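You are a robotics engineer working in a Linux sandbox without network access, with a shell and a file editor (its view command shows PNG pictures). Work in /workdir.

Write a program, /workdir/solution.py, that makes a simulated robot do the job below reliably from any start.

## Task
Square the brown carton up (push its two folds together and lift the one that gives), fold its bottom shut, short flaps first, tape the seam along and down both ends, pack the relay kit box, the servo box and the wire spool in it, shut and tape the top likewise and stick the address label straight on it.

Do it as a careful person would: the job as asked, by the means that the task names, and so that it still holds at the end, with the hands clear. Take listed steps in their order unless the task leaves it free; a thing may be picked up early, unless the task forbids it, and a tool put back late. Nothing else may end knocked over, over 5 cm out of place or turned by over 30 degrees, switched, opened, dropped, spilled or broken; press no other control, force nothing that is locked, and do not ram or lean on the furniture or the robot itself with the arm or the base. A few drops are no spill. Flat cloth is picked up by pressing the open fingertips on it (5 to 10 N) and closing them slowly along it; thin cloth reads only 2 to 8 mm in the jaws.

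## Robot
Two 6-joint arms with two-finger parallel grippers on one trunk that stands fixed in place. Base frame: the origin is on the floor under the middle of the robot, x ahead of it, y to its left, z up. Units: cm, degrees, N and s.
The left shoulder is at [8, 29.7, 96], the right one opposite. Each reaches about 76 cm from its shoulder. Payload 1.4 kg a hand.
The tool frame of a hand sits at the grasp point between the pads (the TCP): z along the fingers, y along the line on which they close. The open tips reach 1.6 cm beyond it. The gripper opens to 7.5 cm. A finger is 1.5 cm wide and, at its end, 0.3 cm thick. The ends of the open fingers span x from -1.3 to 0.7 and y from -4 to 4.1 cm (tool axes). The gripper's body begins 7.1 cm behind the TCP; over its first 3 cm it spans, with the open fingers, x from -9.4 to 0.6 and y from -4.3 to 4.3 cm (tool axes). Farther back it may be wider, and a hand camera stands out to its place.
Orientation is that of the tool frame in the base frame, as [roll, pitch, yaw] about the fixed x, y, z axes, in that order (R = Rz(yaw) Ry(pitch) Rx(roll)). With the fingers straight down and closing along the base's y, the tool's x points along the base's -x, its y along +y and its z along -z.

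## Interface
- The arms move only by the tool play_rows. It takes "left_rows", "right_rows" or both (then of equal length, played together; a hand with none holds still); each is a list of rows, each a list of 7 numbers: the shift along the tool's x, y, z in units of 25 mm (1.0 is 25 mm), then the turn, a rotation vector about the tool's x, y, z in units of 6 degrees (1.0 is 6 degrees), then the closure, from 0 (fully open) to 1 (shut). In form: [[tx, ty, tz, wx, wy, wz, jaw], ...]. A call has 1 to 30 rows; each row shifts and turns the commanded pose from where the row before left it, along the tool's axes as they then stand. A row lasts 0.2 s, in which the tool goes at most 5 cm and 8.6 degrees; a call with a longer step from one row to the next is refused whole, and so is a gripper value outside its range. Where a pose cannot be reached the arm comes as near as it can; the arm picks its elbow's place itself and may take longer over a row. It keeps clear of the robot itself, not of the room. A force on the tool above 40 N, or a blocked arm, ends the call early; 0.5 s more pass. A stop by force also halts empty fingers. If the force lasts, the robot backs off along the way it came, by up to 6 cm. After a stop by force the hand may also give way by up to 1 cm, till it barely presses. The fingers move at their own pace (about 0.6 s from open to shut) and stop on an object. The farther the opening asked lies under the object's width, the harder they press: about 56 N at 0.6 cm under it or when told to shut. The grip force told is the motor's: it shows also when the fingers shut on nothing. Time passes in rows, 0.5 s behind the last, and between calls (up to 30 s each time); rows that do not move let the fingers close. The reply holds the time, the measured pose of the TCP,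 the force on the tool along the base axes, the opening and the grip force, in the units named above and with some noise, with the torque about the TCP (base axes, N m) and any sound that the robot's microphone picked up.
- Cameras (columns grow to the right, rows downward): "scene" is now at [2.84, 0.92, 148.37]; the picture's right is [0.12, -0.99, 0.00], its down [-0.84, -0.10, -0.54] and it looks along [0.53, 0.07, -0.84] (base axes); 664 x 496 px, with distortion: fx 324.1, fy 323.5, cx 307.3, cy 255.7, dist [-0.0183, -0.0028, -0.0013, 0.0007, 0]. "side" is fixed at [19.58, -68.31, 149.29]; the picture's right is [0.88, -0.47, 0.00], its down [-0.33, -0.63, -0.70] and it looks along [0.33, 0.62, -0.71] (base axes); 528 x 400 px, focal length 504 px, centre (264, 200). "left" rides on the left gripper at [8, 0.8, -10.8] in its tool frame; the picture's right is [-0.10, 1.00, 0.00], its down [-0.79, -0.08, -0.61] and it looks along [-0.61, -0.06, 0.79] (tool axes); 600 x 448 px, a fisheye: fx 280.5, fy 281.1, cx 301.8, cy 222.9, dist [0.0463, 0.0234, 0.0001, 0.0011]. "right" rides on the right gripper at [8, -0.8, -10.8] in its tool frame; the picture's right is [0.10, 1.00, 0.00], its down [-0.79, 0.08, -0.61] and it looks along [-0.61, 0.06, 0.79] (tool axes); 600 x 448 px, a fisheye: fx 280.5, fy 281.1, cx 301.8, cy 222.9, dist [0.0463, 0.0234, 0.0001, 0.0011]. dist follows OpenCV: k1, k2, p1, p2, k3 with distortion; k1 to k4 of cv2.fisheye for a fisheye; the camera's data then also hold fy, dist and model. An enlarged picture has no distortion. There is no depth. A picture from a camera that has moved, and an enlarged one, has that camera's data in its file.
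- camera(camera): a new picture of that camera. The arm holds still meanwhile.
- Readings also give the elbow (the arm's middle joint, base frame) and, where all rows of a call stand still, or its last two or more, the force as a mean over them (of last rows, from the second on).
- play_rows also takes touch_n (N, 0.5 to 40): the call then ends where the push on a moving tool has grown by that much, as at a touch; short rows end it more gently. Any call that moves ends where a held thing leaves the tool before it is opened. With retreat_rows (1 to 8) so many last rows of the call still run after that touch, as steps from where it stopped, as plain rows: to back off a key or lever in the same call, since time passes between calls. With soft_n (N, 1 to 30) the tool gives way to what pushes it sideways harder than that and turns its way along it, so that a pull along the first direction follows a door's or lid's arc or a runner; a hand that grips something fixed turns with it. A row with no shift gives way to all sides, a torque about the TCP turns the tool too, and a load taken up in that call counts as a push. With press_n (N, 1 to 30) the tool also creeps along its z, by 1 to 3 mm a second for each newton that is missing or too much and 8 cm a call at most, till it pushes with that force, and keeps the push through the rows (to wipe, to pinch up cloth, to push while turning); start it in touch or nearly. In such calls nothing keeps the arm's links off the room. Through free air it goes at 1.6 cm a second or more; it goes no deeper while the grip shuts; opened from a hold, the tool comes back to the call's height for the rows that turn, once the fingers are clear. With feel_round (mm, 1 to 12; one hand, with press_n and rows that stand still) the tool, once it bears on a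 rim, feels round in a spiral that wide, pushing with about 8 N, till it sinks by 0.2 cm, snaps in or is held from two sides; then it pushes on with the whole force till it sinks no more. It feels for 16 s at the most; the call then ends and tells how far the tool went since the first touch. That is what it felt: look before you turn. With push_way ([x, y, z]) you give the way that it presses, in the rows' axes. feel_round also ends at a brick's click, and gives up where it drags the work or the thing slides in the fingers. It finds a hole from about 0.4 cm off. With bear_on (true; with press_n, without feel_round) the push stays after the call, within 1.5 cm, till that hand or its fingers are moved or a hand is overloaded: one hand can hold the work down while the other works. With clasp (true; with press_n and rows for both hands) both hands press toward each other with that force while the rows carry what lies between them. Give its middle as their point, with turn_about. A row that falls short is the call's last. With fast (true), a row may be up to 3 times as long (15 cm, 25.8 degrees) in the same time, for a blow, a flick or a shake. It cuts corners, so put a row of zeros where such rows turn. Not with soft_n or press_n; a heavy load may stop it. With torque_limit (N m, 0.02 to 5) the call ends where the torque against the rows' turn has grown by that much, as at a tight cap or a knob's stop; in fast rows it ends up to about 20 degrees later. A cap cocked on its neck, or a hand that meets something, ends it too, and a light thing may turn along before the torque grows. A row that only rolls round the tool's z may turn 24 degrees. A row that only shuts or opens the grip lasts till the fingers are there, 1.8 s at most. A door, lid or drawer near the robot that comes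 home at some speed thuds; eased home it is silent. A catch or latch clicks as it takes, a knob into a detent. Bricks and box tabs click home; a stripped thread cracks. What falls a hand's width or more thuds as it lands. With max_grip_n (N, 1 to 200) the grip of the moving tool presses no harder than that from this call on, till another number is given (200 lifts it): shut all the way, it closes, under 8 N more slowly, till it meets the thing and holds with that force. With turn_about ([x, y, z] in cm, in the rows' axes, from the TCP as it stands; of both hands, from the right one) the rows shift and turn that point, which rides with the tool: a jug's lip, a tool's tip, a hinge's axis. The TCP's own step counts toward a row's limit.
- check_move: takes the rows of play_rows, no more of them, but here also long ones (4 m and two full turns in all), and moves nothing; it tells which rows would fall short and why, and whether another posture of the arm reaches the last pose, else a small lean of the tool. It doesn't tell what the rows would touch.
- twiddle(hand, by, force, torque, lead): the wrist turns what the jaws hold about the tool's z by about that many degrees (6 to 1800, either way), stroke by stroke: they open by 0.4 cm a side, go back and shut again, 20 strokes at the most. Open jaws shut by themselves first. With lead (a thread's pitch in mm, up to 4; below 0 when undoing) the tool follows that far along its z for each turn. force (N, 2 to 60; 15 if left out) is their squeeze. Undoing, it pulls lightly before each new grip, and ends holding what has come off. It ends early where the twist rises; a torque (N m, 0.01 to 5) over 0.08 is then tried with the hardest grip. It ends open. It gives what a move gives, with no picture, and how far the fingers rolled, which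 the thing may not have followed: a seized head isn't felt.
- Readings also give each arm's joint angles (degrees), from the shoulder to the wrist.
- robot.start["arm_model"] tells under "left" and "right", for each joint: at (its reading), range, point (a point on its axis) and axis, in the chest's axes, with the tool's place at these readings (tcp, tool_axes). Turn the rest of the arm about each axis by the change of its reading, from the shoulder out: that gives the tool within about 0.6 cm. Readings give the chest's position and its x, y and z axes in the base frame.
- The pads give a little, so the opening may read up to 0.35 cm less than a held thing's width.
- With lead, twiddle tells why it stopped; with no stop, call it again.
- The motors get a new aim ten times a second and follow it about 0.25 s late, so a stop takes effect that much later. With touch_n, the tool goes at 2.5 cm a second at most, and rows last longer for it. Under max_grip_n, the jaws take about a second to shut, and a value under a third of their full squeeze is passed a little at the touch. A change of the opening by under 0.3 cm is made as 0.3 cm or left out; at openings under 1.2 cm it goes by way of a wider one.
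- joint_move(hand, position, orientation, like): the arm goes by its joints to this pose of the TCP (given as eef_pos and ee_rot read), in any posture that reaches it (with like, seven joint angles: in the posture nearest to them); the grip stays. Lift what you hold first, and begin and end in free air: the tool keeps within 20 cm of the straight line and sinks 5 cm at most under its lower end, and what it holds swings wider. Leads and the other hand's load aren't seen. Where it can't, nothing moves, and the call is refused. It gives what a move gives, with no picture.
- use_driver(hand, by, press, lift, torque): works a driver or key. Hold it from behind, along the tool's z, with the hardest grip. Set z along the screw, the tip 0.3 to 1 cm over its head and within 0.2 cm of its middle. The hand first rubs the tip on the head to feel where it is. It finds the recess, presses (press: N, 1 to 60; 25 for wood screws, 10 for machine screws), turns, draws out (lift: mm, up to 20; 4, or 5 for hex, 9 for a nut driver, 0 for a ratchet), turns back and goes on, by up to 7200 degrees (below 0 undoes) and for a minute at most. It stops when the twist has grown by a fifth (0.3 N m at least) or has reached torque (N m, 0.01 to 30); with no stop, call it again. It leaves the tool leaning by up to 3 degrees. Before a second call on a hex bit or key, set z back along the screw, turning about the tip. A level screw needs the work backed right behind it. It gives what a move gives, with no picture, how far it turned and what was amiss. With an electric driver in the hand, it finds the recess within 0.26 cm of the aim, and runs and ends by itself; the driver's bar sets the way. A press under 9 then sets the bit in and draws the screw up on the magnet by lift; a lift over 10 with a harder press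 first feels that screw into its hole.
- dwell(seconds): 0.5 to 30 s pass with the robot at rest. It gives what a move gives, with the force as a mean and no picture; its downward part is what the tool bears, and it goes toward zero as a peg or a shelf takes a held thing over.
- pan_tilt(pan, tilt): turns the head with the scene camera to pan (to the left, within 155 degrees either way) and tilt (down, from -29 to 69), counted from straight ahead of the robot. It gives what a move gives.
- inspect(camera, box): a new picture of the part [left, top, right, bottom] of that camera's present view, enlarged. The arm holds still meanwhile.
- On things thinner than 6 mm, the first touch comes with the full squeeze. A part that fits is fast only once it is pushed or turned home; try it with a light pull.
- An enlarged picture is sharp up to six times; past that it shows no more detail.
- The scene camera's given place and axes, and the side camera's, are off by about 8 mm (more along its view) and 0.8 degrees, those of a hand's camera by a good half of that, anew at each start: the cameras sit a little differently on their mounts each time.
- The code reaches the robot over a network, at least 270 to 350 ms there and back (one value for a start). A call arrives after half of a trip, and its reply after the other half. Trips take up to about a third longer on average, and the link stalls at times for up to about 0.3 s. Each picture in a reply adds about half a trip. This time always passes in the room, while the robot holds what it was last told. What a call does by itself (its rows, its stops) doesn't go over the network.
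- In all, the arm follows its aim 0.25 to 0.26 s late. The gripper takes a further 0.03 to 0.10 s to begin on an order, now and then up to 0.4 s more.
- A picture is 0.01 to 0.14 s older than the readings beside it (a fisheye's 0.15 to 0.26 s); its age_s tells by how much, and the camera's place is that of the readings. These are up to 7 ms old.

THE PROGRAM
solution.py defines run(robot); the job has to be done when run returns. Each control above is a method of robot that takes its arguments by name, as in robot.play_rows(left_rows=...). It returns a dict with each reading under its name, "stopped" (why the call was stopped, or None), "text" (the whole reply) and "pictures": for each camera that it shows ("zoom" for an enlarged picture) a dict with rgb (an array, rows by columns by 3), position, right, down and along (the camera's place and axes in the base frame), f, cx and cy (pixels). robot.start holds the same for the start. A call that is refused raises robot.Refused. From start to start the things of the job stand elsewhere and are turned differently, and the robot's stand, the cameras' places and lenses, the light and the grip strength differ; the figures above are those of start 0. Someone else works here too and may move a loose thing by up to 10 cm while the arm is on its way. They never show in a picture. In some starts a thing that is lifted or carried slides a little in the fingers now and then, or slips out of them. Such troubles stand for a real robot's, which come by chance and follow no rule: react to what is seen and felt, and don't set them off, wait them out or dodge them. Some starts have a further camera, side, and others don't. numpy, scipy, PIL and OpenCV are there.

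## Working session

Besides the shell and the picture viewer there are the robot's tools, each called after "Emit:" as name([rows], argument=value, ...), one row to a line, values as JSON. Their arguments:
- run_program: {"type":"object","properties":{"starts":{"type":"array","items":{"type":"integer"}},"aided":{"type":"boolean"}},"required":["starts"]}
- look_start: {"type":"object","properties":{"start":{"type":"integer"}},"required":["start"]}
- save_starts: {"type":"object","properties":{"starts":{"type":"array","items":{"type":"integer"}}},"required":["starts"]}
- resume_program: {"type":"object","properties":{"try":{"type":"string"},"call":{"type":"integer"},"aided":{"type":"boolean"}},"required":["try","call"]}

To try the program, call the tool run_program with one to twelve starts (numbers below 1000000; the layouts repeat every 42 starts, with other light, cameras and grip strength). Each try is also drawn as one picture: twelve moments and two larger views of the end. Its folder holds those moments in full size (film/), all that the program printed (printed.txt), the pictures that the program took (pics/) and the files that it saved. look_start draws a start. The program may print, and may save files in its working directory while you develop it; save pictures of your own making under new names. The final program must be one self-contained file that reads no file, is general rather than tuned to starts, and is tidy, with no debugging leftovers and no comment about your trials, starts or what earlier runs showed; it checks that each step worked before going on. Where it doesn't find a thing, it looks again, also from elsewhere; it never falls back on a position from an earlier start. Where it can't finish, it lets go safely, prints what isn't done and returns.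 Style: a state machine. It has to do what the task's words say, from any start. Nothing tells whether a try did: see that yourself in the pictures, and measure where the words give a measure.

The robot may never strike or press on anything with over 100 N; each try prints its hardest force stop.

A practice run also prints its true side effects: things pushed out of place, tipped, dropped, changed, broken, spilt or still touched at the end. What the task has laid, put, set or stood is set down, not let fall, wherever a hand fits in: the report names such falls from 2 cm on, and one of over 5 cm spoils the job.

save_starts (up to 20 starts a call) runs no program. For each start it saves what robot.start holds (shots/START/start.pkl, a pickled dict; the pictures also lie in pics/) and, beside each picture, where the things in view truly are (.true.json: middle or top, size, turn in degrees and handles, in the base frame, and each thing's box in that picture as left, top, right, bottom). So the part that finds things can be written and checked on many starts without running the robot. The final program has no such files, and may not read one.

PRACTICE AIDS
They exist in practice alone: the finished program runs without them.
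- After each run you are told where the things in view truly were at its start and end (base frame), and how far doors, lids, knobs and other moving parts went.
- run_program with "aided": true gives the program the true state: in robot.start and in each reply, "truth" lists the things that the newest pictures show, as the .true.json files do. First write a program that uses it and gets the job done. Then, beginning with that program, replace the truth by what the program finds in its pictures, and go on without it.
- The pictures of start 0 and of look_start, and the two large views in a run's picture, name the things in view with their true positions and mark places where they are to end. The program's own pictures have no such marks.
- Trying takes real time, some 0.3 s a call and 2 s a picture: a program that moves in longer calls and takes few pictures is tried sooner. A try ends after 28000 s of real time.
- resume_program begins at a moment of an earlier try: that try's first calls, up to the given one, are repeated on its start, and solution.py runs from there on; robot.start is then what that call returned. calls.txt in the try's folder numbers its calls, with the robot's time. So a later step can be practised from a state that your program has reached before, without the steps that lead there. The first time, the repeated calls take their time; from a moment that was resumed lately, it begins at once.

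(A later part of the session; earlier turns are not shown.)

Emit:
run_program(starts=[1,2,10,55,60,70,82,7,9,21], aided=true)

```text
start 1: the program ran to its end; ended at 1386 s after 543 calls; force stops 0; side effects: none; picture: runs/068_start1/film.png
truly, at the start (base frame, cm): relay kit box middle [48.1, 17.3, 75.5], turned -75.0 degrees; brown carton inside top [49.4, -6.6, 81.8], turned -108.0 degrees; servo box middle [38.6, 17.2, 75.7], turned 132.0 degrees; wire spool middle [33.8, 4.4, 75.6], turned 9.0 degrees; address label middle [60.1, 17.9, 81.5], turned -90.0 degrees; brown carton back bottom flap middle [40.6, -19.5, 75.1], turned to 0.0 degrees (shut 90.0, open 0.0); brown carton left bottom flap middle [46.4, -2.5, 74.8], turned to 0.0 degrees (shut 90.0, open 0.0); brown carton right bottom flap middle [40.1, -22.5, 74.4], turned to -0.0 degrees (shut 90.0, open 0.0); brown carton front bottom flap middle [45.2, -5.3, 74.2], turned to 0.0 degrees (shut 90.0, open 0.0); label feeder middle [62.7, 17.9, 77.7], turned -90.0 degrees; brown carton back wall middle [49.1, -22.2, 75.1], turned to 178.0 degrees (shut 90.0, open 0.0); brown carton left wall middle [54.5, -5.1, 74.8], turned to 2.0 degrees (shut 90.0, open 0.0); brown carton right wall middle [48.1, -25.1, 74.4], turned to 2.0 degrees (shut 90.0, open 0.0); brown carton back top flap middle [57.5, -25.0, 75.1], turned to 0.0 degrees (shut 90.0, open 0.0); brown carton left top flap middle [62.6, -7.7, 74.8], turned to 0.0 degrees (shut 90.0, open 0.0); brown carton front top flap middle [62.1, -10.7, 74.2], turned to 0.0 degrees (shut 90.0, open 0.0)
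truly, at the end (base frame, cm): relay kit box middle [45.5, -10.7, 76.2], turned -132.0 degrees; brown carton inside top [46.7, -3.8, 74.8], turned -130.0 degrees; servo box middle [41.5, -4.2, 76.4], turned -118.0 degrees; wire spool middle [19.1, -3.4, 7.2], turned 59.0 degrees; address label middle [60.1, 17.9, 81.5], turned -90.0 degrees
truly, parts that move: brown carton back bottom flap turns from 90 (shut) to 0 (open) degrees: 0 at the start, -13.2 to 90.5 on the way, 89.8 at the end; brown carton left bottom flap turns from 90 (shut) to 0 (open) degrees: 0 at the start, -3 to 152.9 on the way, 89.7 at the end; brown carton right bottom flap turns from 90 (shut) to 0 (open) degrees: -0 at the start, -0.7 to 152.2 on the way, 89.7 at the end; brown carton front bottom flap turns from 90 (shut) to 0 (open) degrees: 0 at the start, -1.5 to 90.5 on the way, 89.9 at the end; brown carton back wall turns from 90 (shut) to 0 (open) degrees: 178 at the start, 45 to 178 on the way, 89.6 at the end; brown carton left wall turns from 90 (shut) to 0 (open) degrees: 2 at the start, 2 to 135 on the way, 90.4 at the end; brown carton right wall turns from 90 (shut) to 0 (open) degrees: 2 at the start, 2 to 135 on the way, 90.4 at the end; brown carton back top flap turns from 90 (shut) to 0 (open) degrees: 0 at the start, -1.1 to 6.3 on the way, -0.7 at the end
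end pick True ['pick: the wire spool has been moved', 'pick: the wire spool was missed', 'pick: the wire spool has been moved', 'pick: the wire spool was missed']

start 2: the program ran to its end; ended at 1362 s after 446 calls; force stops 0; side effects: none; picture: runs/068_start2/film.png
truly, at the start (base frame, cm): relay kit box middle [45.8, 27.1, 75.5], turned 157.0 degrees; brown carton inside top [48.2, -7.6, 81.8], turned -94.0 degrees; servo box middle [40.5, 9.1, 75.7], turned -84.0 degrees; wire spool middle [53.3, 16.7, 75.6], turned 79.0 degrees; address label middle [70.3, 13.2, 81.5], turned -68.0 degrees; brown carton front bottom flap middle [43.8, -7.3, 74.2], turned to 0.0 degrees (shut 90.0, open 0.0); brown carton left bottom flap middle [44.4, -4.4, 74.8], turned to 0.0 degrees (shut 90.0, open 0.0); brown carton back bottom flap middle [42.8, -22.3, 75.1], turned to 0.0 degrees (shut 90.0, open 0.0); brown carton right bottom flap middle [43.0, -25.3, 74.4], turned to -0.0 degrees (shut 90.0, open 0.0); brown carton left wall middle [52.9, -4.9, 74.8], turned to 2.0 degrees (shut 90.0, open 0.0); brown carton back wall middle [51.6, -22.9, 75.1], turned to 178.0 degrees (shut 90.0, open 0.0); brown carton right wall middle [51.4, -25.9, 74.4], turned to 2.0 degrees (shut 90.0, open 0.0)
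truly, at the end (base frame, cm): brown carton middle [41.6, -2.4, 79.2], turned 38.0 degrees; relay kit box middle [39.9, -8.7, 76.2], turned -139.0 degrees; brown carton inside top [46.4, -8.5, 74.8], turned 38.0 degrees; servo box middle [40.0, 10.2, 75.7], turned -81.0 degrees; wire spool middle [53.3, 16.7, 75.6], turned 79.0 degrees; address label middle [70.3, 13.2, 81.5], turned -68.0 degrees
truly, parts that move: brown carton front bottom flap turns from 90 (shut) to 0 (open) degrees: 0 at the start, -1.9 to 90.3 on the way, 89.9 at the end; brown carton left bottom flap turns from 90 (shut) to 0 (open) degrees: 0 at the start, 0 to 149.5 on the way, 89.7 at the end; brown carton back bottom flap turns from 90 (shut) to 0 (open) degrees: 0 at the start, -17.3 to 90.3 on the way, 89.9 at the end; brown carton right bottom flap turns from 90 (shut) to 0 (open) degrees: -0 at the start, -0 to 151.8 on the way, 89.7 at the end; brown carton left wall turns from 90 (shut) to 0 (open) degrees: 2 at the start, 2 to 135 on the way, 88.9 at the end; brown carton back wall turns from 90 (shut) to 0 (open) degrees: 178 at the start, 45 to 178 on the way, 91.1 at the end; brown carton right wall turns from 90 (shut) to 0 (open) degrees: 2 at the start, 2 to 135 on the way, 88.9 at the end; brown carton right top flap turns from 90 (shut) to 0 (open) degrees: -0 at the start, -2.4 to 1.4 on the way, -1.2 at the end
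end pick True ['pick: there is no room to work on the carton', 'pick: there is no room to work on the carton', 'pick: there is no room to work on the carton', 'pick: there is no room to work on the carton']

start 10: the program ran to its end; ended at 1534 s after 544 calls; force stops 3, the hardest at 40 N; side effects: none; picture: runs/068_start10/film.png
truly, at the start (base frame, cm): brown carton middle [37.9, -4.9, 74.2], turned -85.0 degrees; relay kit box middle [44.9, 36.7, 75.5], turned 142.0 degrees; brown carton inside top [33.5, -5.2, 81.8], turned -85.0 degrees; servo box middle [36.4, 17.6, 75.7], turned 147.0 degrees; wire spool middle [47.2, 18.3, 75.6], turned 147.0 degrees; address label middle [56.6, 14.5, 81.5], turned -99.0 degrees; brown carton left bottom flap middle [29.2, -2.6, 74.8], turned to 0.0 degrees (shut 90.0, open 0.0); brown carton front bottom flap middle [29.1, -5.6, 74.2], turned to 0.0 degrees (shut 90.0, open 0.0); brown carton left wall middle [37.7, -1.9, 74.8], turned to 2.0 degrees (shut 90.0, open 0.0); brown carton back bottom flap middle [30.4, -20.6, 75.1], turned to 0.0 degrees (shut 90.0, open 0.0); brown carton back wall middle [39.2, -19.8, 75.1], turned to 178.0 degrees (shut 90.0, open 0.0); brown carton right bottom flap middle [31.0, -23.5, 74.4], turned to -0.0 degrees (shut 90.0, open 0.0); brown carton left top flap middle [46.1, -1.1, 74.8], turned to 0.0 degrees (shut 90.0, open 0.0); brown carton front top flap middle [46.8, -4.1, 74.2], turned to 0.0 degrees (shut 90.0, open 0.0); brown carton right wall middle [39.5, -22.8, 74.4], turned to 2.0 degrees (shut 90.0, open 0.0); label feeder middle [59.2, 14.1, 77.7], turned -99.0 degrees
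truly, at the end (base frame, cm): brown carton middle [48.8, -8.2, 79.2], turned -50.0 degrees; relay kit box middle [41.0, -7.8, 76.2], turned 125.0 degrees; brown carton inside top [42.9, -13.1, 74.8], turned -50.0 degrees; servo box middle [39.1, -14.9, 76.3], turned 118.0 degrees; wire spool middle [47.0, -11.9, 76.2], turned -58.0 degrees; address label middle [56.6, 14.5, 81.5], turned -99.0 degrees
truly, parts that move: brown carton left bottom flap turns from 90 (shut) to 0 (open) degrees: 0 at the start, 0 to 149.7 on the way, 89.7 at the end; brown carton front bottom flap turns from 90 (shut) to 0 (open) degrees: 0 at the start, -2.9 to 90.4 on the way, 90 at the end; brown carton left wall turns from 90 (shut) to 0 (open) degrees: 2 at the start, 2 to 134.4 on the way, 88.1 at the end; brown carton back bottom flap turns from 90 (shut) to 0 (open) degrees: 0 at the start, -15 to 90.3 on the way, 90 at the end; brown carton back wall turns from 90 (shut) to 0 (open) degrees: 178 at the start, 45.6 to 178 on the way, 91.9 at the end; brown carton right bottom flap turns from 90 (shut) to 0 (open) degrees: -0 at the start, -0.1 to 147.3 on the way, 89.7 at the end; brown carton left top flap turns from 90 (shut) to 0 (open) degrees: 0 at the start, -6.2 to 143.8 on the way, 87.2 at the end; brown carton front top flap turns from 90 (shut) to 0 (open) degrees: 0 at the start, -11.7 to 4 on the way, 1 at the end
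end fold_short True ['fetch_gun: the gun has been moved', 'shift: the wire spool has been moved', 'fold_long: a long flap springs back too far', 'fold_long: a long flap springs back too far']

start 55: the program ran to its end; ended at 1691 s after 615 calls; force stops 0; side effects: none; picture: runs/068_start55/film.png
truly, at the start (base frame, cm): brown carton middle [39.5, -8.5, 74.2], turned -90.0 degrees; relay kit box middle [41.1, 7.5, 75.5], turned 4.0 degrees; brown carton inside top [35.0, -8.5, 81.8], turned -90.0 degrees; servo box middle [33.0, 30.2, 75.7], turned -107.0 degrees; wire spool middle [28.6, 5.9, 75.6], turned 111.0 degrees; address label middle [50.5, 12.5, 81.5], turned -90.0 degrees; brown carton back wall middle [39.5, -23.5, 75.1], turned to 178.0 degrees (shut 90.0, open 0.0); brown carton back bottom flap middle [30.6, -23.5, 75.1], turned to 0.0 degrees (shut 90.0, open 0.0); brown carton front bottom flap middle [30.6, -8.5, 74.2], turned to 0.0 degrees (shut 90.0, open 0.0); brown carton left wall middle [39.5, -5.5, 74.8], turned to 2.0 degrees (shut 90.0, open 0.0); brown carton right wall middle [39.5, -26.5, 74.4], turned to 2.0 degrees (shut 90.0, open 0.0); brown carton left bottom flap middle [31.0, -5.5, 74.8], turned to 0.0 degrees (shut 90.0, open 0.0); brown carton right bottom flap middle [31.0, -26.5, 74.4], turned to -0.0 degrees (shut 90.0, open 0.0); brown carton back top flap middle [48.4, -23.5, 75.1], turned to 0.0 degrees (shut 90.0, open 0.0); brown carton front top flap middle [48.4, -8.5, 74.2], turned to 0.0 degrees (shut 90.0, open 0.0); brown carton left top flap middle [48.0, -5.5, 74.8], turned to 0.0 degrees (shut 90.0, open 0.0)
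truly, at the end (base frame, cm): brown carton middle [47.1, -10.7, 79.2], turned -54.0 degrees; relay kit box middle [46.6, -17.4, 76.2], turned 125.0 degrees; brown carton inside top [41.0, -15.2, 74.8], turned -54.0 degrees; servo box middle [37.7, -17.1, 76.3], turned 125.0 degrees; wire spool middle [42.3, -11.6, 76.2], turned 0.0 degrees; address label middle [43.1, -13.5, 84.5], turned -145.0 degrees
truly, parts that move: brown carton back wall turns from 90 (shut) to 0 (open) degrees: 178 at the start, 45 to 178 on the way, 91.8 at the end; brown carton back bottom flap turns from 90 (shut) to 0 (open) degrees: 0 at the start, -19.7 to 90.4 on the way, 90 at the end; brown carton front bottom flap turns from 90 (shut) to 0 (open) degrees: 0 at the start, -2 to 90.5 on the way, 90 at the end; brown carton left wall turns from 90 (shut) to 0 (open) degrees: 2 at the start, 2 to 135 on the way, 88.2 at the end; brown carton right wall turns from 90 (shut) to 0 (open) degrees: 2 at the start, 2 to 135 on the way, 88.2 at the end; brown carton left bottom flap turns from 90 (shut) to 0 (open) degrees: 0 at the start, 0 to 152.5 on the way, 89.7 at the end; brown carton right bottom flap turns from 90 (shut) to 0 (open) degrees: -0 at the start, -0.1 to 147.3 on the way, 89.7 at the end; brown carton back top flap turns from 90 (shut) to 0 (open) degrees: 0 at the start, -4.2 to 90.4 on the way, 89.9 at the end
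end None True ['fetch_gun: the gun has been moved']

start 60: the program ran to its end; ended at 279 s after 108 calls; force stops 1, the hardest at 40 N; side effects: none; picture: runs/068_start60/film.png
truly, at the start (base frame, cm): brown carton middle [31.5, -7.1, 74.2], turned -93.0 degrees; relay kit box middle [36.6, 11.5, 75.5], turned -83.0 degrees; brown carton inside top [27.0, -6.8, 81.8], turned -93.0 degrees; servo box middle [26.7, 13.5, 75.7], turned 53.0 degrees; wire spool middle [48.7, 29.1, 75.6], turned -144.0 degrees; address label middle [50.6, 14.6, 81.5], turned -91.0 degrees; brown carton left wall middle [31.6, -4.1, 74.8], turned to 2.0 degrees (shut 90.0, open 0.0); brown carton left top flap middle [40.1, -4.5, 74.8], turned to 0.0 degrees (shut 90.0, open 0.0); brown carton left bottom flap middle [23.1, -3.6, 74.8], turned to 0.0 degrees (shut 90.0, open 0.0); brown carton front top flap middle [40.3, -7.6, 74.2], turned to 0.0 degrees (shut 90.0, open 0.0); brown carton front bottom flap middle [22.6, -6.6, 74.2], turned to 0.0 degrees (shut 90.0, open 0.0); brown carton back wall middle [30.6, -22.0, 75.1], turned to 178.0 degrees (shut 90.0, open 0.0); brown carton back top flap middle [39.5, -22.5, 75.1], turned to 0.0 degrees (shut 90.0, open 0.0); brown carton back bottom flap middle [21.8, -21.6, 75.1], turned to 0.0 degrees (shut 90.0, open 0.0); brown carton right wall middle [30.5, -25.1, 74.4], turned to 2.0 degrees (shut 90.0, open 0.0); brown carton right bottom flap middle [22.0, -24.6, 74.4], turned to -0.0 degrees (shut 90.0, open 0.0)
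truly, at the end (base frame, cm): brown carton middle [36.5, -8.6, 74.2], turned -89.0 degrees; relay kit box middle [36.6, 11.5, 75.5], turned -83.0 degrees; brown carton inside top [32.0, -8.7, 81.8], turned -89.0 degrees; servo box middle [26.7, 13.5, 75.7], turned 53.0 degrees; wire spool middle [48.7, 29.1, 75.6], turned -144.0 degrees; address label middle [50.6, 14.6, 81.5], turned -91.0 degrees; brown carton back bottom flap middle [27.8, -17.6, 86.7], turned to 0.0 degrees (shut 90.0, open 0.0); brown carton right bottom flap middle [28.3, -23.8, 80.3], turned to -0.0 degrees (shut 90.0, open 0.0); brown carton left bottom flap middle [27.8, -2.5, 80.5], turned to 0.0 degrees (shut 90.0, open 0.0); brown carton front bottom flap middle [27.6, -8.8, 74.2], turned to 0.0 degrees (shut 90.0, open 0.0); brown carton back wall middle [36.7, -17.4, 86.7], turned to 126.1 degrees (shut 90.0, open 0.0); brown carton right wall middle [36.8, -23.7, 80.3], turned to 53.9 degrees (shut 90.0, open 0.0); brown carton left wall middle [36.3, -2.4, 80.5], turned to 53.9 degrees (shut 90.0, open 0.0); brown carton back top flap middle [45.5, -17.2, 86.7], turned to 0.0 degrees (shut 90.0, open 0.0); brown carton right top flap middle [45.3, -23.4, 80.3], turned to -0.0 degrees (shut 90.0, open 0.0); brown carton left top flap middle [44.8, -2.2, 80.5], turned to 0.0 degrees (shut 90.0, open 0.0)
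truly, parts that move: brown carton left wall turns from 90 (shut) to 0 (open) degrees: 2 at the start, 2 to 127.8 on the way, 53.9 at the end; brown carton left top flap turns from 90 (shut) to 0 (open) degrees: 0 at the start, 0 to 0 on the way, 0 at the end; brown carton left bottom flap turns from 90 (shut) to 0 (open) degrees: 0 at the start, 0 to 0 on the way, 0 at the end; brown carton front top flap turns from 90 (shut) to 0 (open) degrees: 0 at the start, 0 to 0.4 on the way, 0.4 at the end; brown carton front bottom flap turns from 90 (shut) to 0 (open) degrees: 0 at the start, 0 to 0 on the way, 0 at the end; brown carton back wall turns from 90 (shut) to 0 (open) degrees: 178 at the start, 52.2 to 178 on the way, 126.1 at the end; brown carton back top flap turns from 90 (shut) to 0 (open) degrees: 0 at the start, 0 to 0 on the way, 0 at the end; brown carton back bottom flap turns from 90 (shut) to 0 (open) degrees: 0 at the start, 0 to 0 on the way, 0 at the end
end stand_up False ['stand_up: an arm is blocked', 'stand_up: an arm is blocked', 'stand_up: an arm is blocked', 'stand_up: an arm is blocked']

start 70: the program ran to its end; ended at 1606 s after 597 calls; force stops 0; side effects: none; picture: runs/068_start70/film.png
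truly, at the start (base frame, cm): brown carton middle [34.4, -4.5, 74.2], turned -69.0 degrees; relay kit box middle [34.5, 34.5, 75.5], turned 58.0 degrees; brown carton inside top [30.2, -6.0, 81.8], turned -69.0 degrees; servo box middle [24.9, 19.8, 75.7], turned 87.0 degrees; wire spool middle [58.1, 17.8, 75.6], turned 157.0 degrees; address label middle [41.0, 19.7, 81.5], turned -87.0 degrees; label feeder middle [43.6, 19.9, 77.7], turned -87.0 degrees; brown carton left bottom flap middle [25.4, -4.6, 74.8], turned to 0.0 degrees (shut 90.0, open 0.0); brown carton left wall middle [33.4, -1.7, 74.8], turned to 2.0 degrees (shut 90.0, open 0.0); brown carton front bottom flap middle [26.1, -7.6, 74.2], turned to 0.0 degrees (shut 90.0, open 0.0); brown carton left top flap middle [41.3, 1.3, 74.8], turned to 0.0 degrees (shut 90.0, open 0.0); brown carton front top flap middle [42.7, -1.3, 74.2], turned to 0.0 degrees (shut 90.0, open 0.0); brown carton back bottom flap middle [31.4, -21.6, 75.1], turned to 0.0 degrees (shut 90.0, open 0.0); brown carton back wall middle [39.7, -18.5, 75.1], turned to 178.0 degrees (shut 90.0, open 0.0); brown carton right bottom flap middle [32.8, -24.3, 74.4], turned to -0.0 degrees (shut 90.0, open 0.0); brown carton right wall middle [40.8, -21.3, 74.4], turned to 2.0 degrees (shut 90.0, open 0.0)
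truly, at the end (base frame, cm): brown carton middle [47.1, -9.2, 79.2], turned -49.0 degrees; relay kit box middle [47.7, -16.7, 76.2], turned -38.0 degrees; brown carton inside top [41.4, -14.3, 74.8], turned -49.0 degrees; servo box middle [37.9, -16.2, 76.3], turned -47.0 degrees; wire spool middle [43.8, -10.5, 76.2], turned 18.0 degrees; address label middle [43.4, -13.2, 84.5], turned -141.0 degrees
truly, parts that move: brown carton left bottom flap turns from 90 (shut) to 0 (open) degrees: 0 at the start, 0 to 150.5 on the way, 89.7 at the end; brown carton left wall turns from 90 (shut) to 0 (open) degrees: 2 at the start, 2 to 135 on the way, 87.7 at the end; brown carton front bottom flap turns from 90 (shut) to 0 (open) degrees: 0 at the start, -2.6 to 90.4 on the way, 90 at the end; brown carton left top flap turns from 90 (shut) to 0 (open) degrees: 0 at the start, -3.2 to 153.4 on the way, 93 at the end; brown carton front top flap turns from 90 (shut) to 0 (open) degrees: 0 at the start, -12.5 to 90.4 on the way, 90.2 at the end; brown carton back bottom flap turns from 90 (shut) to 0 (open) degrees: 0 at the start, -17.8 to 90.4 on the way, 90 at the end; brown carton back wall turns from 90 (shut) to 0 (open) degrees: 178 at the start, 45 to 178 on the way, 92.3 at the end; brown carton right bottom flap turns from 90 (shut) to 0 (open) degrees: -0 at the start, -0 to 149.2 on the way, 89.7 at the end
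end None True ['stick: the controller broke the call off; the robot may have moved']

start 82: the program ran to its end; ended at 933 s after 343 calls; force stops 2, the hardest at 60 N; side effects: post label is still touched; picture: runs/068_start82/film.png
truly, at the start (base frame, cm): brown carton middle [38.7, 2.3, 74.2], turned -97.0 degrees; relay kit box middle [34.1, 21.4, 75.5], turned 162.0 degrees; brown carton inside top [34.3, 2.9, 81.8], turned -97.0 degrees; servo box middle [33.3, 32.9, 75.7], turned -94.0 degrees; wire spool middle [21.5, 30.6, 75.6], turned 92.0 degrees; address label middle [45.4, 28.8, 81.5], turned -101.0 degrees; brown carton front bottom flap middle [29.9, 3.4, 74.2], turned to 0.0 degrees (shut 90.0, open 0.0); brown carton left bottom flap middle [30.7, 6.4, 74.8], turned to 0.0 degrees (shut 90.0, open 0.0); brown carton back bottom flap middle [28.0, -11.4, 75.1], turned to 0.0 degrees (shut 90.0, open 0.0); label feeder middle [47.9, 28.3, 77.7], turned -101.0 degrees; brown carton left wall middle [39.1, 5.3, 74.8], turned to 2.0 degrees (shut 90.0, open 0.0); brown carton back wall middle [36.8, -12.5, 75.1], turned to 178.0 degrees (shut 90.0, open 0.0); brown carton left top flap middle [47.5, 4.2, 74.8], turned to 0.0 degrees (shut 90.0, open 0.0); brown carton front top flap middle [47.5, 1.2, 74.2], turned to 0.0 degrees (shut 90.0, open 0.0); brown carton back top flap middle [45.6, -13.7, 75.1], turned to 0.0 degrees (shut 90.0, open 0.0); leaflet middle [66.9, -2.7, 87.3], turned -92.0 degrees
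truly, at the end (base frame, cm): brown carton middle [45.7, -4.1, 79.2], turned -121.0 degrees; relay kit box middle [28.5, 18.1, 75.5], turned -119.0 degrees; brown carton inside top [39.1, -0.2, 74.8], turned -121.0 degrees; servo box middle [33.3, 32.9, 75.7], turned -94.0 degrees; wire spool middle [21.5, 30.6, 75.6], turned 92.0 degrees; address label middle [45.5, 28.8, 82.2], turned -101.0 degrees; brown carton back wall middle [32.4, 3.5, 79.2], turned to 90.8 degrees (shut 90.0, open 0.0); brown carton back top flap middle [32.4, 3.5, 88.1], turned to 1.0 degrees (shut 90.0, open 0.0); brown carton left wall middle [44.5, 8.9, 79.2], turned to 89.2 degrees (shut 90.0, open 0.0); brown carton left top flap middle [44.5, 9.0, 87.7], turned to -0.9 degrees (shut 90.0, open 0.0); label feeder middle [48.0, 28.3, 77.7], turned -101.0 degrees; brown carton left bottom flap middle [42.6, 5.6, 74.6], turned to 89.9 degrees (shut 90.0, open 0.0); brown carton back bottom flap middle [35.7, 1.6, 74.2], turned to 90.1 degrees (shut 90.0, open 0.0); brown carton front bottom flap middle [42.4, -2.2, 74.2], turned to 90.2 degrees (shut 90.0, open 0.0); brown carton front top flap middle [45.8, -4.2, 88.1], turned to -1.2 degrees (shut 90.0, open 0.0); leaflet middle [66.9, -2.7, 87.3], turned -92.0 degrees
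truly, parts that move: brown carton front bottom flap turns from 90 (shut) to 0 (open) degrees: 0 at the start, 0 to 90.4 on the way, 90.2 at the end; brown carton left bottom flap turns from 90 (shut) to 0 (open) degrees: 0 at the start, -0.9 to 150.5 on the way, 89.9 at the end; brown carton back bottom flap turns from 90 (shut) to 0 (open) degrees: 0 at the start, -16.3 to 90.4 on the way, 90.1 at the end; brown carton left wall turns from 90 (shut) to 0 (open) degrees: 2 at the start, 2 to 135 on the way, 89.2 at the end; brown carton back wall turns from 90 (shut) to 0 (open) degrees: 178 at the start, 45 to 178 on the way, 90.8 at the end; brown carton left top flap turns from 90 (shut) to 0 (open) degrees: 0 at the start, -1.3 to 0 on the way, -0.9 at the end; brown carton front top flap turns from 90 (shut) to 0 (open) degrees: 0 at the start, -13.7 to 4.7 on the way, -1.2 at the end; brown carton back top flap turns from 90 (shut) to 0 (open) degrees: 0 at the start, -0.3 to 6 on the way, 1 at the end
end pick True ['stand_up: an arm is blocked', 'stand_up: the flap was missed', 'pick: the relay kit box was missed', 'pick: the relay kit box was missed']

start 7: the program ran to its end; ended at 327 s after 104 calls; force stops 0; side effects: none; picture: runs/068_start7/film.png
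truly, at the start (base frame, cm): relay kit box middle [53.0, 24.8, 75.5], turned -142.0 degrees; brown carton inside top [52.7, -8.6, 81.8], turned 173.0 degrees; servo box middle [39.2, 9.6, 75.7], turned -47.0 degrees; wire spool middle [29.7, 13.5, 75.6], turned 159.0 degrees; address label middle [55.5, 12.5, 81.5], turned -90.0 degrees; brown carton back wall middle [37.2, -11.1, 75.1], turned to 178.0 degrees (shut 90.0, open 0.0); brown carton right wall middle [34.2, -10.7, 74.4], turned to 2.0 degrees (shut 90.0, open 0.0); brown carton right top flap middle [33.2, -19.1, 74.4], turned to -0.0 degrees (shut 90.0, open 0.0); brown carton back top flap middle [36.1, -19.9, 75.1], turned to 0.0 degrees (shut 90.0, open 0.0); brown carton right bottom flap middle [35.3, -2.3, 74.4], turned to -0.0 degrees (shut 90.0, open 0.0); brown carton back bottom flap middle [38.4, -2.3, 75.1], turned to 0.0 degrees (shut 90.0, open 0.0); label feeder middle [58.1, 12.5, 77.7], turned -90.0 degrees; brown carton front top flap middle [51.0, -21.8, 74.2], turned to 0.0 degrees (shut 90.0, open 0.0); brown carton left wall middle [55.1, -13.4, 74.8], turned to 2.0 degrees (shut 90.0, open 0.0); brown carton front bottom flap middle [53.3, -4.2, 74.2], turned to 0.0 degrees (shut 90.0, open 0.0); brown carton left top flap middle [54.0, -21.8, 74.8], turned to 0.0 degrees (shut 90.0, open 0.0)
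truly, at the end (base frame, cm): brown carton middle [46.4, -12.9, 74.2], turned -115.0 degrees; relay kit box middle [53.0, 24.8, 75.5], turned -142.0 degrees; brown carton inside top [42.4, -11.0, 81.8], turned -115.0 degrees; servo box middle [39.2, 9.6, 75.7], turned -47.0 degrees; wire spool middle [29.7, 13.5, 75.6], turned 159.0 degrees; address label middle [55.4, 12.8, 81.5], turned -92.0 degrees
truly, parts that move: brown carton back wall turns from 90 (shut) to 0 (open) degrees: 178 at the start, 58.8 to 178 on the way, 131.8 at the end; brown carton right wall turns from 90 (shut) to 0 (open) degrees: 2 at the start, 2 to 121.2 on the way, 48.2 at the end; brown carton right top flap turns from 90 (shut) to 0 (open) degrees: -0 at the start, -0.1 to -0 on the way, -0 at the end; brown carton back top flap turns from 90 (shut) to 0 (open) degrees: 0 at the start, 0 to 0.6 on the way, 0.4 at the end; brown carton right bottom flap turns from 90 (shut) to 0 (open) degrees: -0 at the start, -0.2 to -0 on the way, -0 at the end; brown carton back bottom flap turns from 90 (shut) to 0 (open) degrees: 0 at the start, 0 to 0.7 on the way, 0.4 at the end; brown carton front top flap turns from 90 (shut) to 0 (open) degrees: 0 at the start, 0 to 0.2 on the way, 0.2 at the end; brown carton left wall turns from 90 (shut) to 0 (open) degrees: 2 at the start, 2 to 121.2 on the way, 48.2 at the end
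end stand_up False ['stand_up: there is no room to stand the carton up', 'stand_up: there is no room to stand the carton up', 'stand_up: there is no room to stand the carton up', 'stand_up: there is no room to stand the carton up']

start 9: the program ran to its end; ended at 212 s after 163 calls; force stops 0; side effects: none; picture: runs/068_start9/film.png
truly, at the start (base frame, cm): relay kit box middle [7.1, 47.0, 75.5], turned -60.0 degrees; brown carton inside top [44.4, 29.7, 81.8], turned -53.0 degrees; servo box middle [21.8, 30.8, 75.7], turned 42.0 degrees; wire spool middle [21.8, 45.7, 75.6], turned 102.0 degrees; address label middle [35.1, 53.1, 81.5], turned -54.0 degrees; brown carton left bottom flap middle [39.4, 29.6, 74.8], turned to 0.0 degrees (shut 90.0, open 0.0); brown carton front bottom flap middle [40.9, 27.0, 74.2], turned to 0.0 degrees (shut 90.0, open 0.0); brown carton left wall middle [46.1, 34.8, 74.8], turned to 2.0 degrees (shut 90.0, open 0.0); brown carton back bottom flap middle [50.0, 15.1, 75.1], turned to 0.0 degrees (shut 90.0, open 0.0); brown carton right bottom flap middle [52.1, 12.9, 74.4], turned to -0.0 degrees (shut 90.0, open 0.0); label feeder middle [37.2, 54.7, 77.7], turned -54.0 degrees; brown carton left top flap middle [52.9, 40.0, 74.8], turned to 0.0 degrees (shut 90.0, open 0.0); brown carton front top flap middle [55.0, 37.8, 74.2], turned to 0.0 degrees (shut 90.0, open 0.0); brown carton back wall middle [57.1, 20.5, 75.1], turned to 178.0 degrees (shut 90.0, open 0.0); brown carton right wall middle [58.9, 18.1, 74.4], turned to 2.0 degrees (shut 90.0, open 0.0); brown carton back top flap middle [64.1, 25.9, 75.1], turned to 0.0 degrees (shut 90.0, open 0.0)
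truly, at the end (base frame, cm): relay kit box middle [7.1, 47.0, 75.5], turned -60.0 degrees; brown carton inside top [44.4, 29.7, 81.8], turned -53.0 degrees; servo box middle [21.8, 30.8, 75.7], turned 42.0 degrees; wire spool middle [21.8, 45.7, 75.6], turned 102.0 degrees; address label middle [35.1, 53.1, 81.5], turned -54.0 degrees
truly, parts that move: brown carton left bottom flap turns from 90 (shut) to 0 (open) degrees: 0 at the start, 0 to 0 on the way, 0 at the end; brown carton front bottom flap turns from 90 (shut) to 0 (open) degrees: 0 at the start, 0 to 0 on the way, 0 at the end; brown carton left wall turns from 90 (shut) to 0 (open) degrees: 2 at the start, 2 to 2 on the way, 2 at the end; brown carton back bottom flap turns from 90 (shut) to 0 (open) degrees: 0 at the start, 0 to 0 on the way, 0 at the end; brown carton right bottom flap turns from 90 (shut) to 0 (open) degrees: -0 at the start, -0 to -0 on the way, -0 at the end; brown carton left top flap turns from 90 (shut) to 0 (open) degrees: 0 at the start, 0 to 0 on the way, 0 at the end; brown carton front top flap turns from 90 (shut) to 0 (open) degrees: 0 at the start, 0 to 0 on the way, 0 at the end; brown carton back wall turns from 90 (shut) to 0 (open) degrees: 178 at the start, 178 to 178 on the way, 178 at the end
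end survey False ['survey: the relay kit box is not to be seen', 'survey: the relay kit box is not to be seen', 'survey: the relay kit box is not to be seen', 'survey: the relay kit box is not to be seen']

start 21: the program ran to its end; ended at 209 s after 163 calls; force stops 0; side effects: none; picture: runs/068_start21/film.png
truly, at the start (base frame, cm): relay kit box middle [47.8, -8.3, 75.5], turned -79.0 degrees; brown carton inside top [32.0, -17.7, 81.8], turned -132.0 degrees; servo box middle [64.2, -5.1, 75.7], turned 149.0 degrees; wire spool middle [56.4, 0.8, 75.6], turned -105.0 degrees; address label middle [60.2, -23.6, 81.5], turned -125.0 degrees; brown carton back wall middle [25.3, -31.9, 75.1], turned to 178.0 degrees (shut 90.0, open 0.0); brown carton back top flap middle [32.0, -37.8, 75.1], turned to 0.0 degrees (shut 90.0, open 0.0); brown carton left bottom flap middle [31.0, -12.8, 74.8], turned to 0.0 degrees (shut 90.0, open 0.0); brown carton front top flap middle [41.9, -26.6, 74.2], turned to 0.0 degrees (shut 90.0, open 0.0); brown carton left wall middle [37.3, -18.4, 74.8], turned to 2.0 degrees (shut 90.0, open 0.0); brown carton left top flap middle [43.7, -24.1, 74.8], turned to 0.0 degrees (shut 90.0, open 0.0); brown carton back bottom flap middle [18.7, -26.0, 75.1], turned to 0.0 degrees (shut 90.0, open 0.0); brown carton front bottom flap middle [28.7, -14.8, 74.2], turned to 0.0 degrees (shut 90.0, open 0.0); label feeder middle [62.3, -25.1, 77.7], turned -125.0 degrees; red tape gun middle [12.0, -59.2, 76.9], turned -33.0 degrees; leaflet middle [47.5, -68.1, 87.3], turned -138.0 degrees
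truly, at the end (base frame, cm): relay kit box middle [47.8, -8.3, 75.5], turned -79.0 degrees; brown carton inside top [32.0, -17.7, 81.8], turned -132.0 degrees; servo box middle [64.2, -5.1, 75.7], turned 149.0 degrees; wire spool middle [56.4, 0.8, 75.6], turned -105.0 degrees; address label middle [60.2, -23.6, 81.5], turned -125.0 degrees
truly, parts that move: brown carton back wall turns from 90 (shut) to 0 (open) degrees: 178 at the start, 178 to 178 on the way, 178 at the end; brown carton back top flap turns from 90 (shut) to 0 (open) degrees: 0 at the start, 0 to 0 on the way, 0 at the end; brown carton left bottom flap turns from 90 (shut) to 0 (open) degrees: 0 at the start, 0 to 0 on the way, 0 at the end; brown carton front top flap turns from 90 (shut) to 0 (open) degrees: 0 at the start, 0 to 0 on the way, 0 at the end; brown carton left wall turns from 90 (shut) to 0 (open) degrees: 2 at the start, 2 to 2 on the way, 2 at the end; brown carton left top flap turns from 90 (shut) to 0 (open) degrees: 0 at the start, 0 to 0 on the way, 0 at the end; brown carton back bottom flap turns from 90 (shut) to 0 (open) degrees: 0 at the start, 0 to 0 on the way, 0 at the end; brown carton front bottom flap turns from 90 (shut) to 0 (open) degrees: 0 at the start, 0 to 0 on the way, 0 at the end
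end survey False ['survey: the gun is not to be seen', 'survey: the gun is not to be seen', 'survey: the gun is not to be seen', 'survey: the gun is not to be seen']
```

```bash
cd /workdir; wc -l src/*.py; ls runs | tail -30
```

```text
   129 src/a_geom.py
   115 src/b_arm.py
   180 src/c_motion.py
   173 src/d_shot.py
    95 src/e_carton.py
   149 src/e_fit.py
   140 src/e_things.py
    39 src/f_calibrate.py
   106 src/g_room.py
   225 src/h_plans.py
   230 src/h_tools.py
    36 src/i_eyes.py
   318 src/j_worker.py
   400 src/k_job.py
    42 src/l_run.py
  2377 total
064_start2
064_start3
064_start5
064_start55
064_start56
064_start60
064_start62
064_start64
064_start70
064_start82
065_start1
065_start10
065_start130
065_start132
065_start44
065_start55
065_start87
065_start89
066_start132
067_start132
068_start1
068_start10
068_start2
068_start21
068_start55
068_start60
068_start7
068_start70
068_start82
068_start9
```

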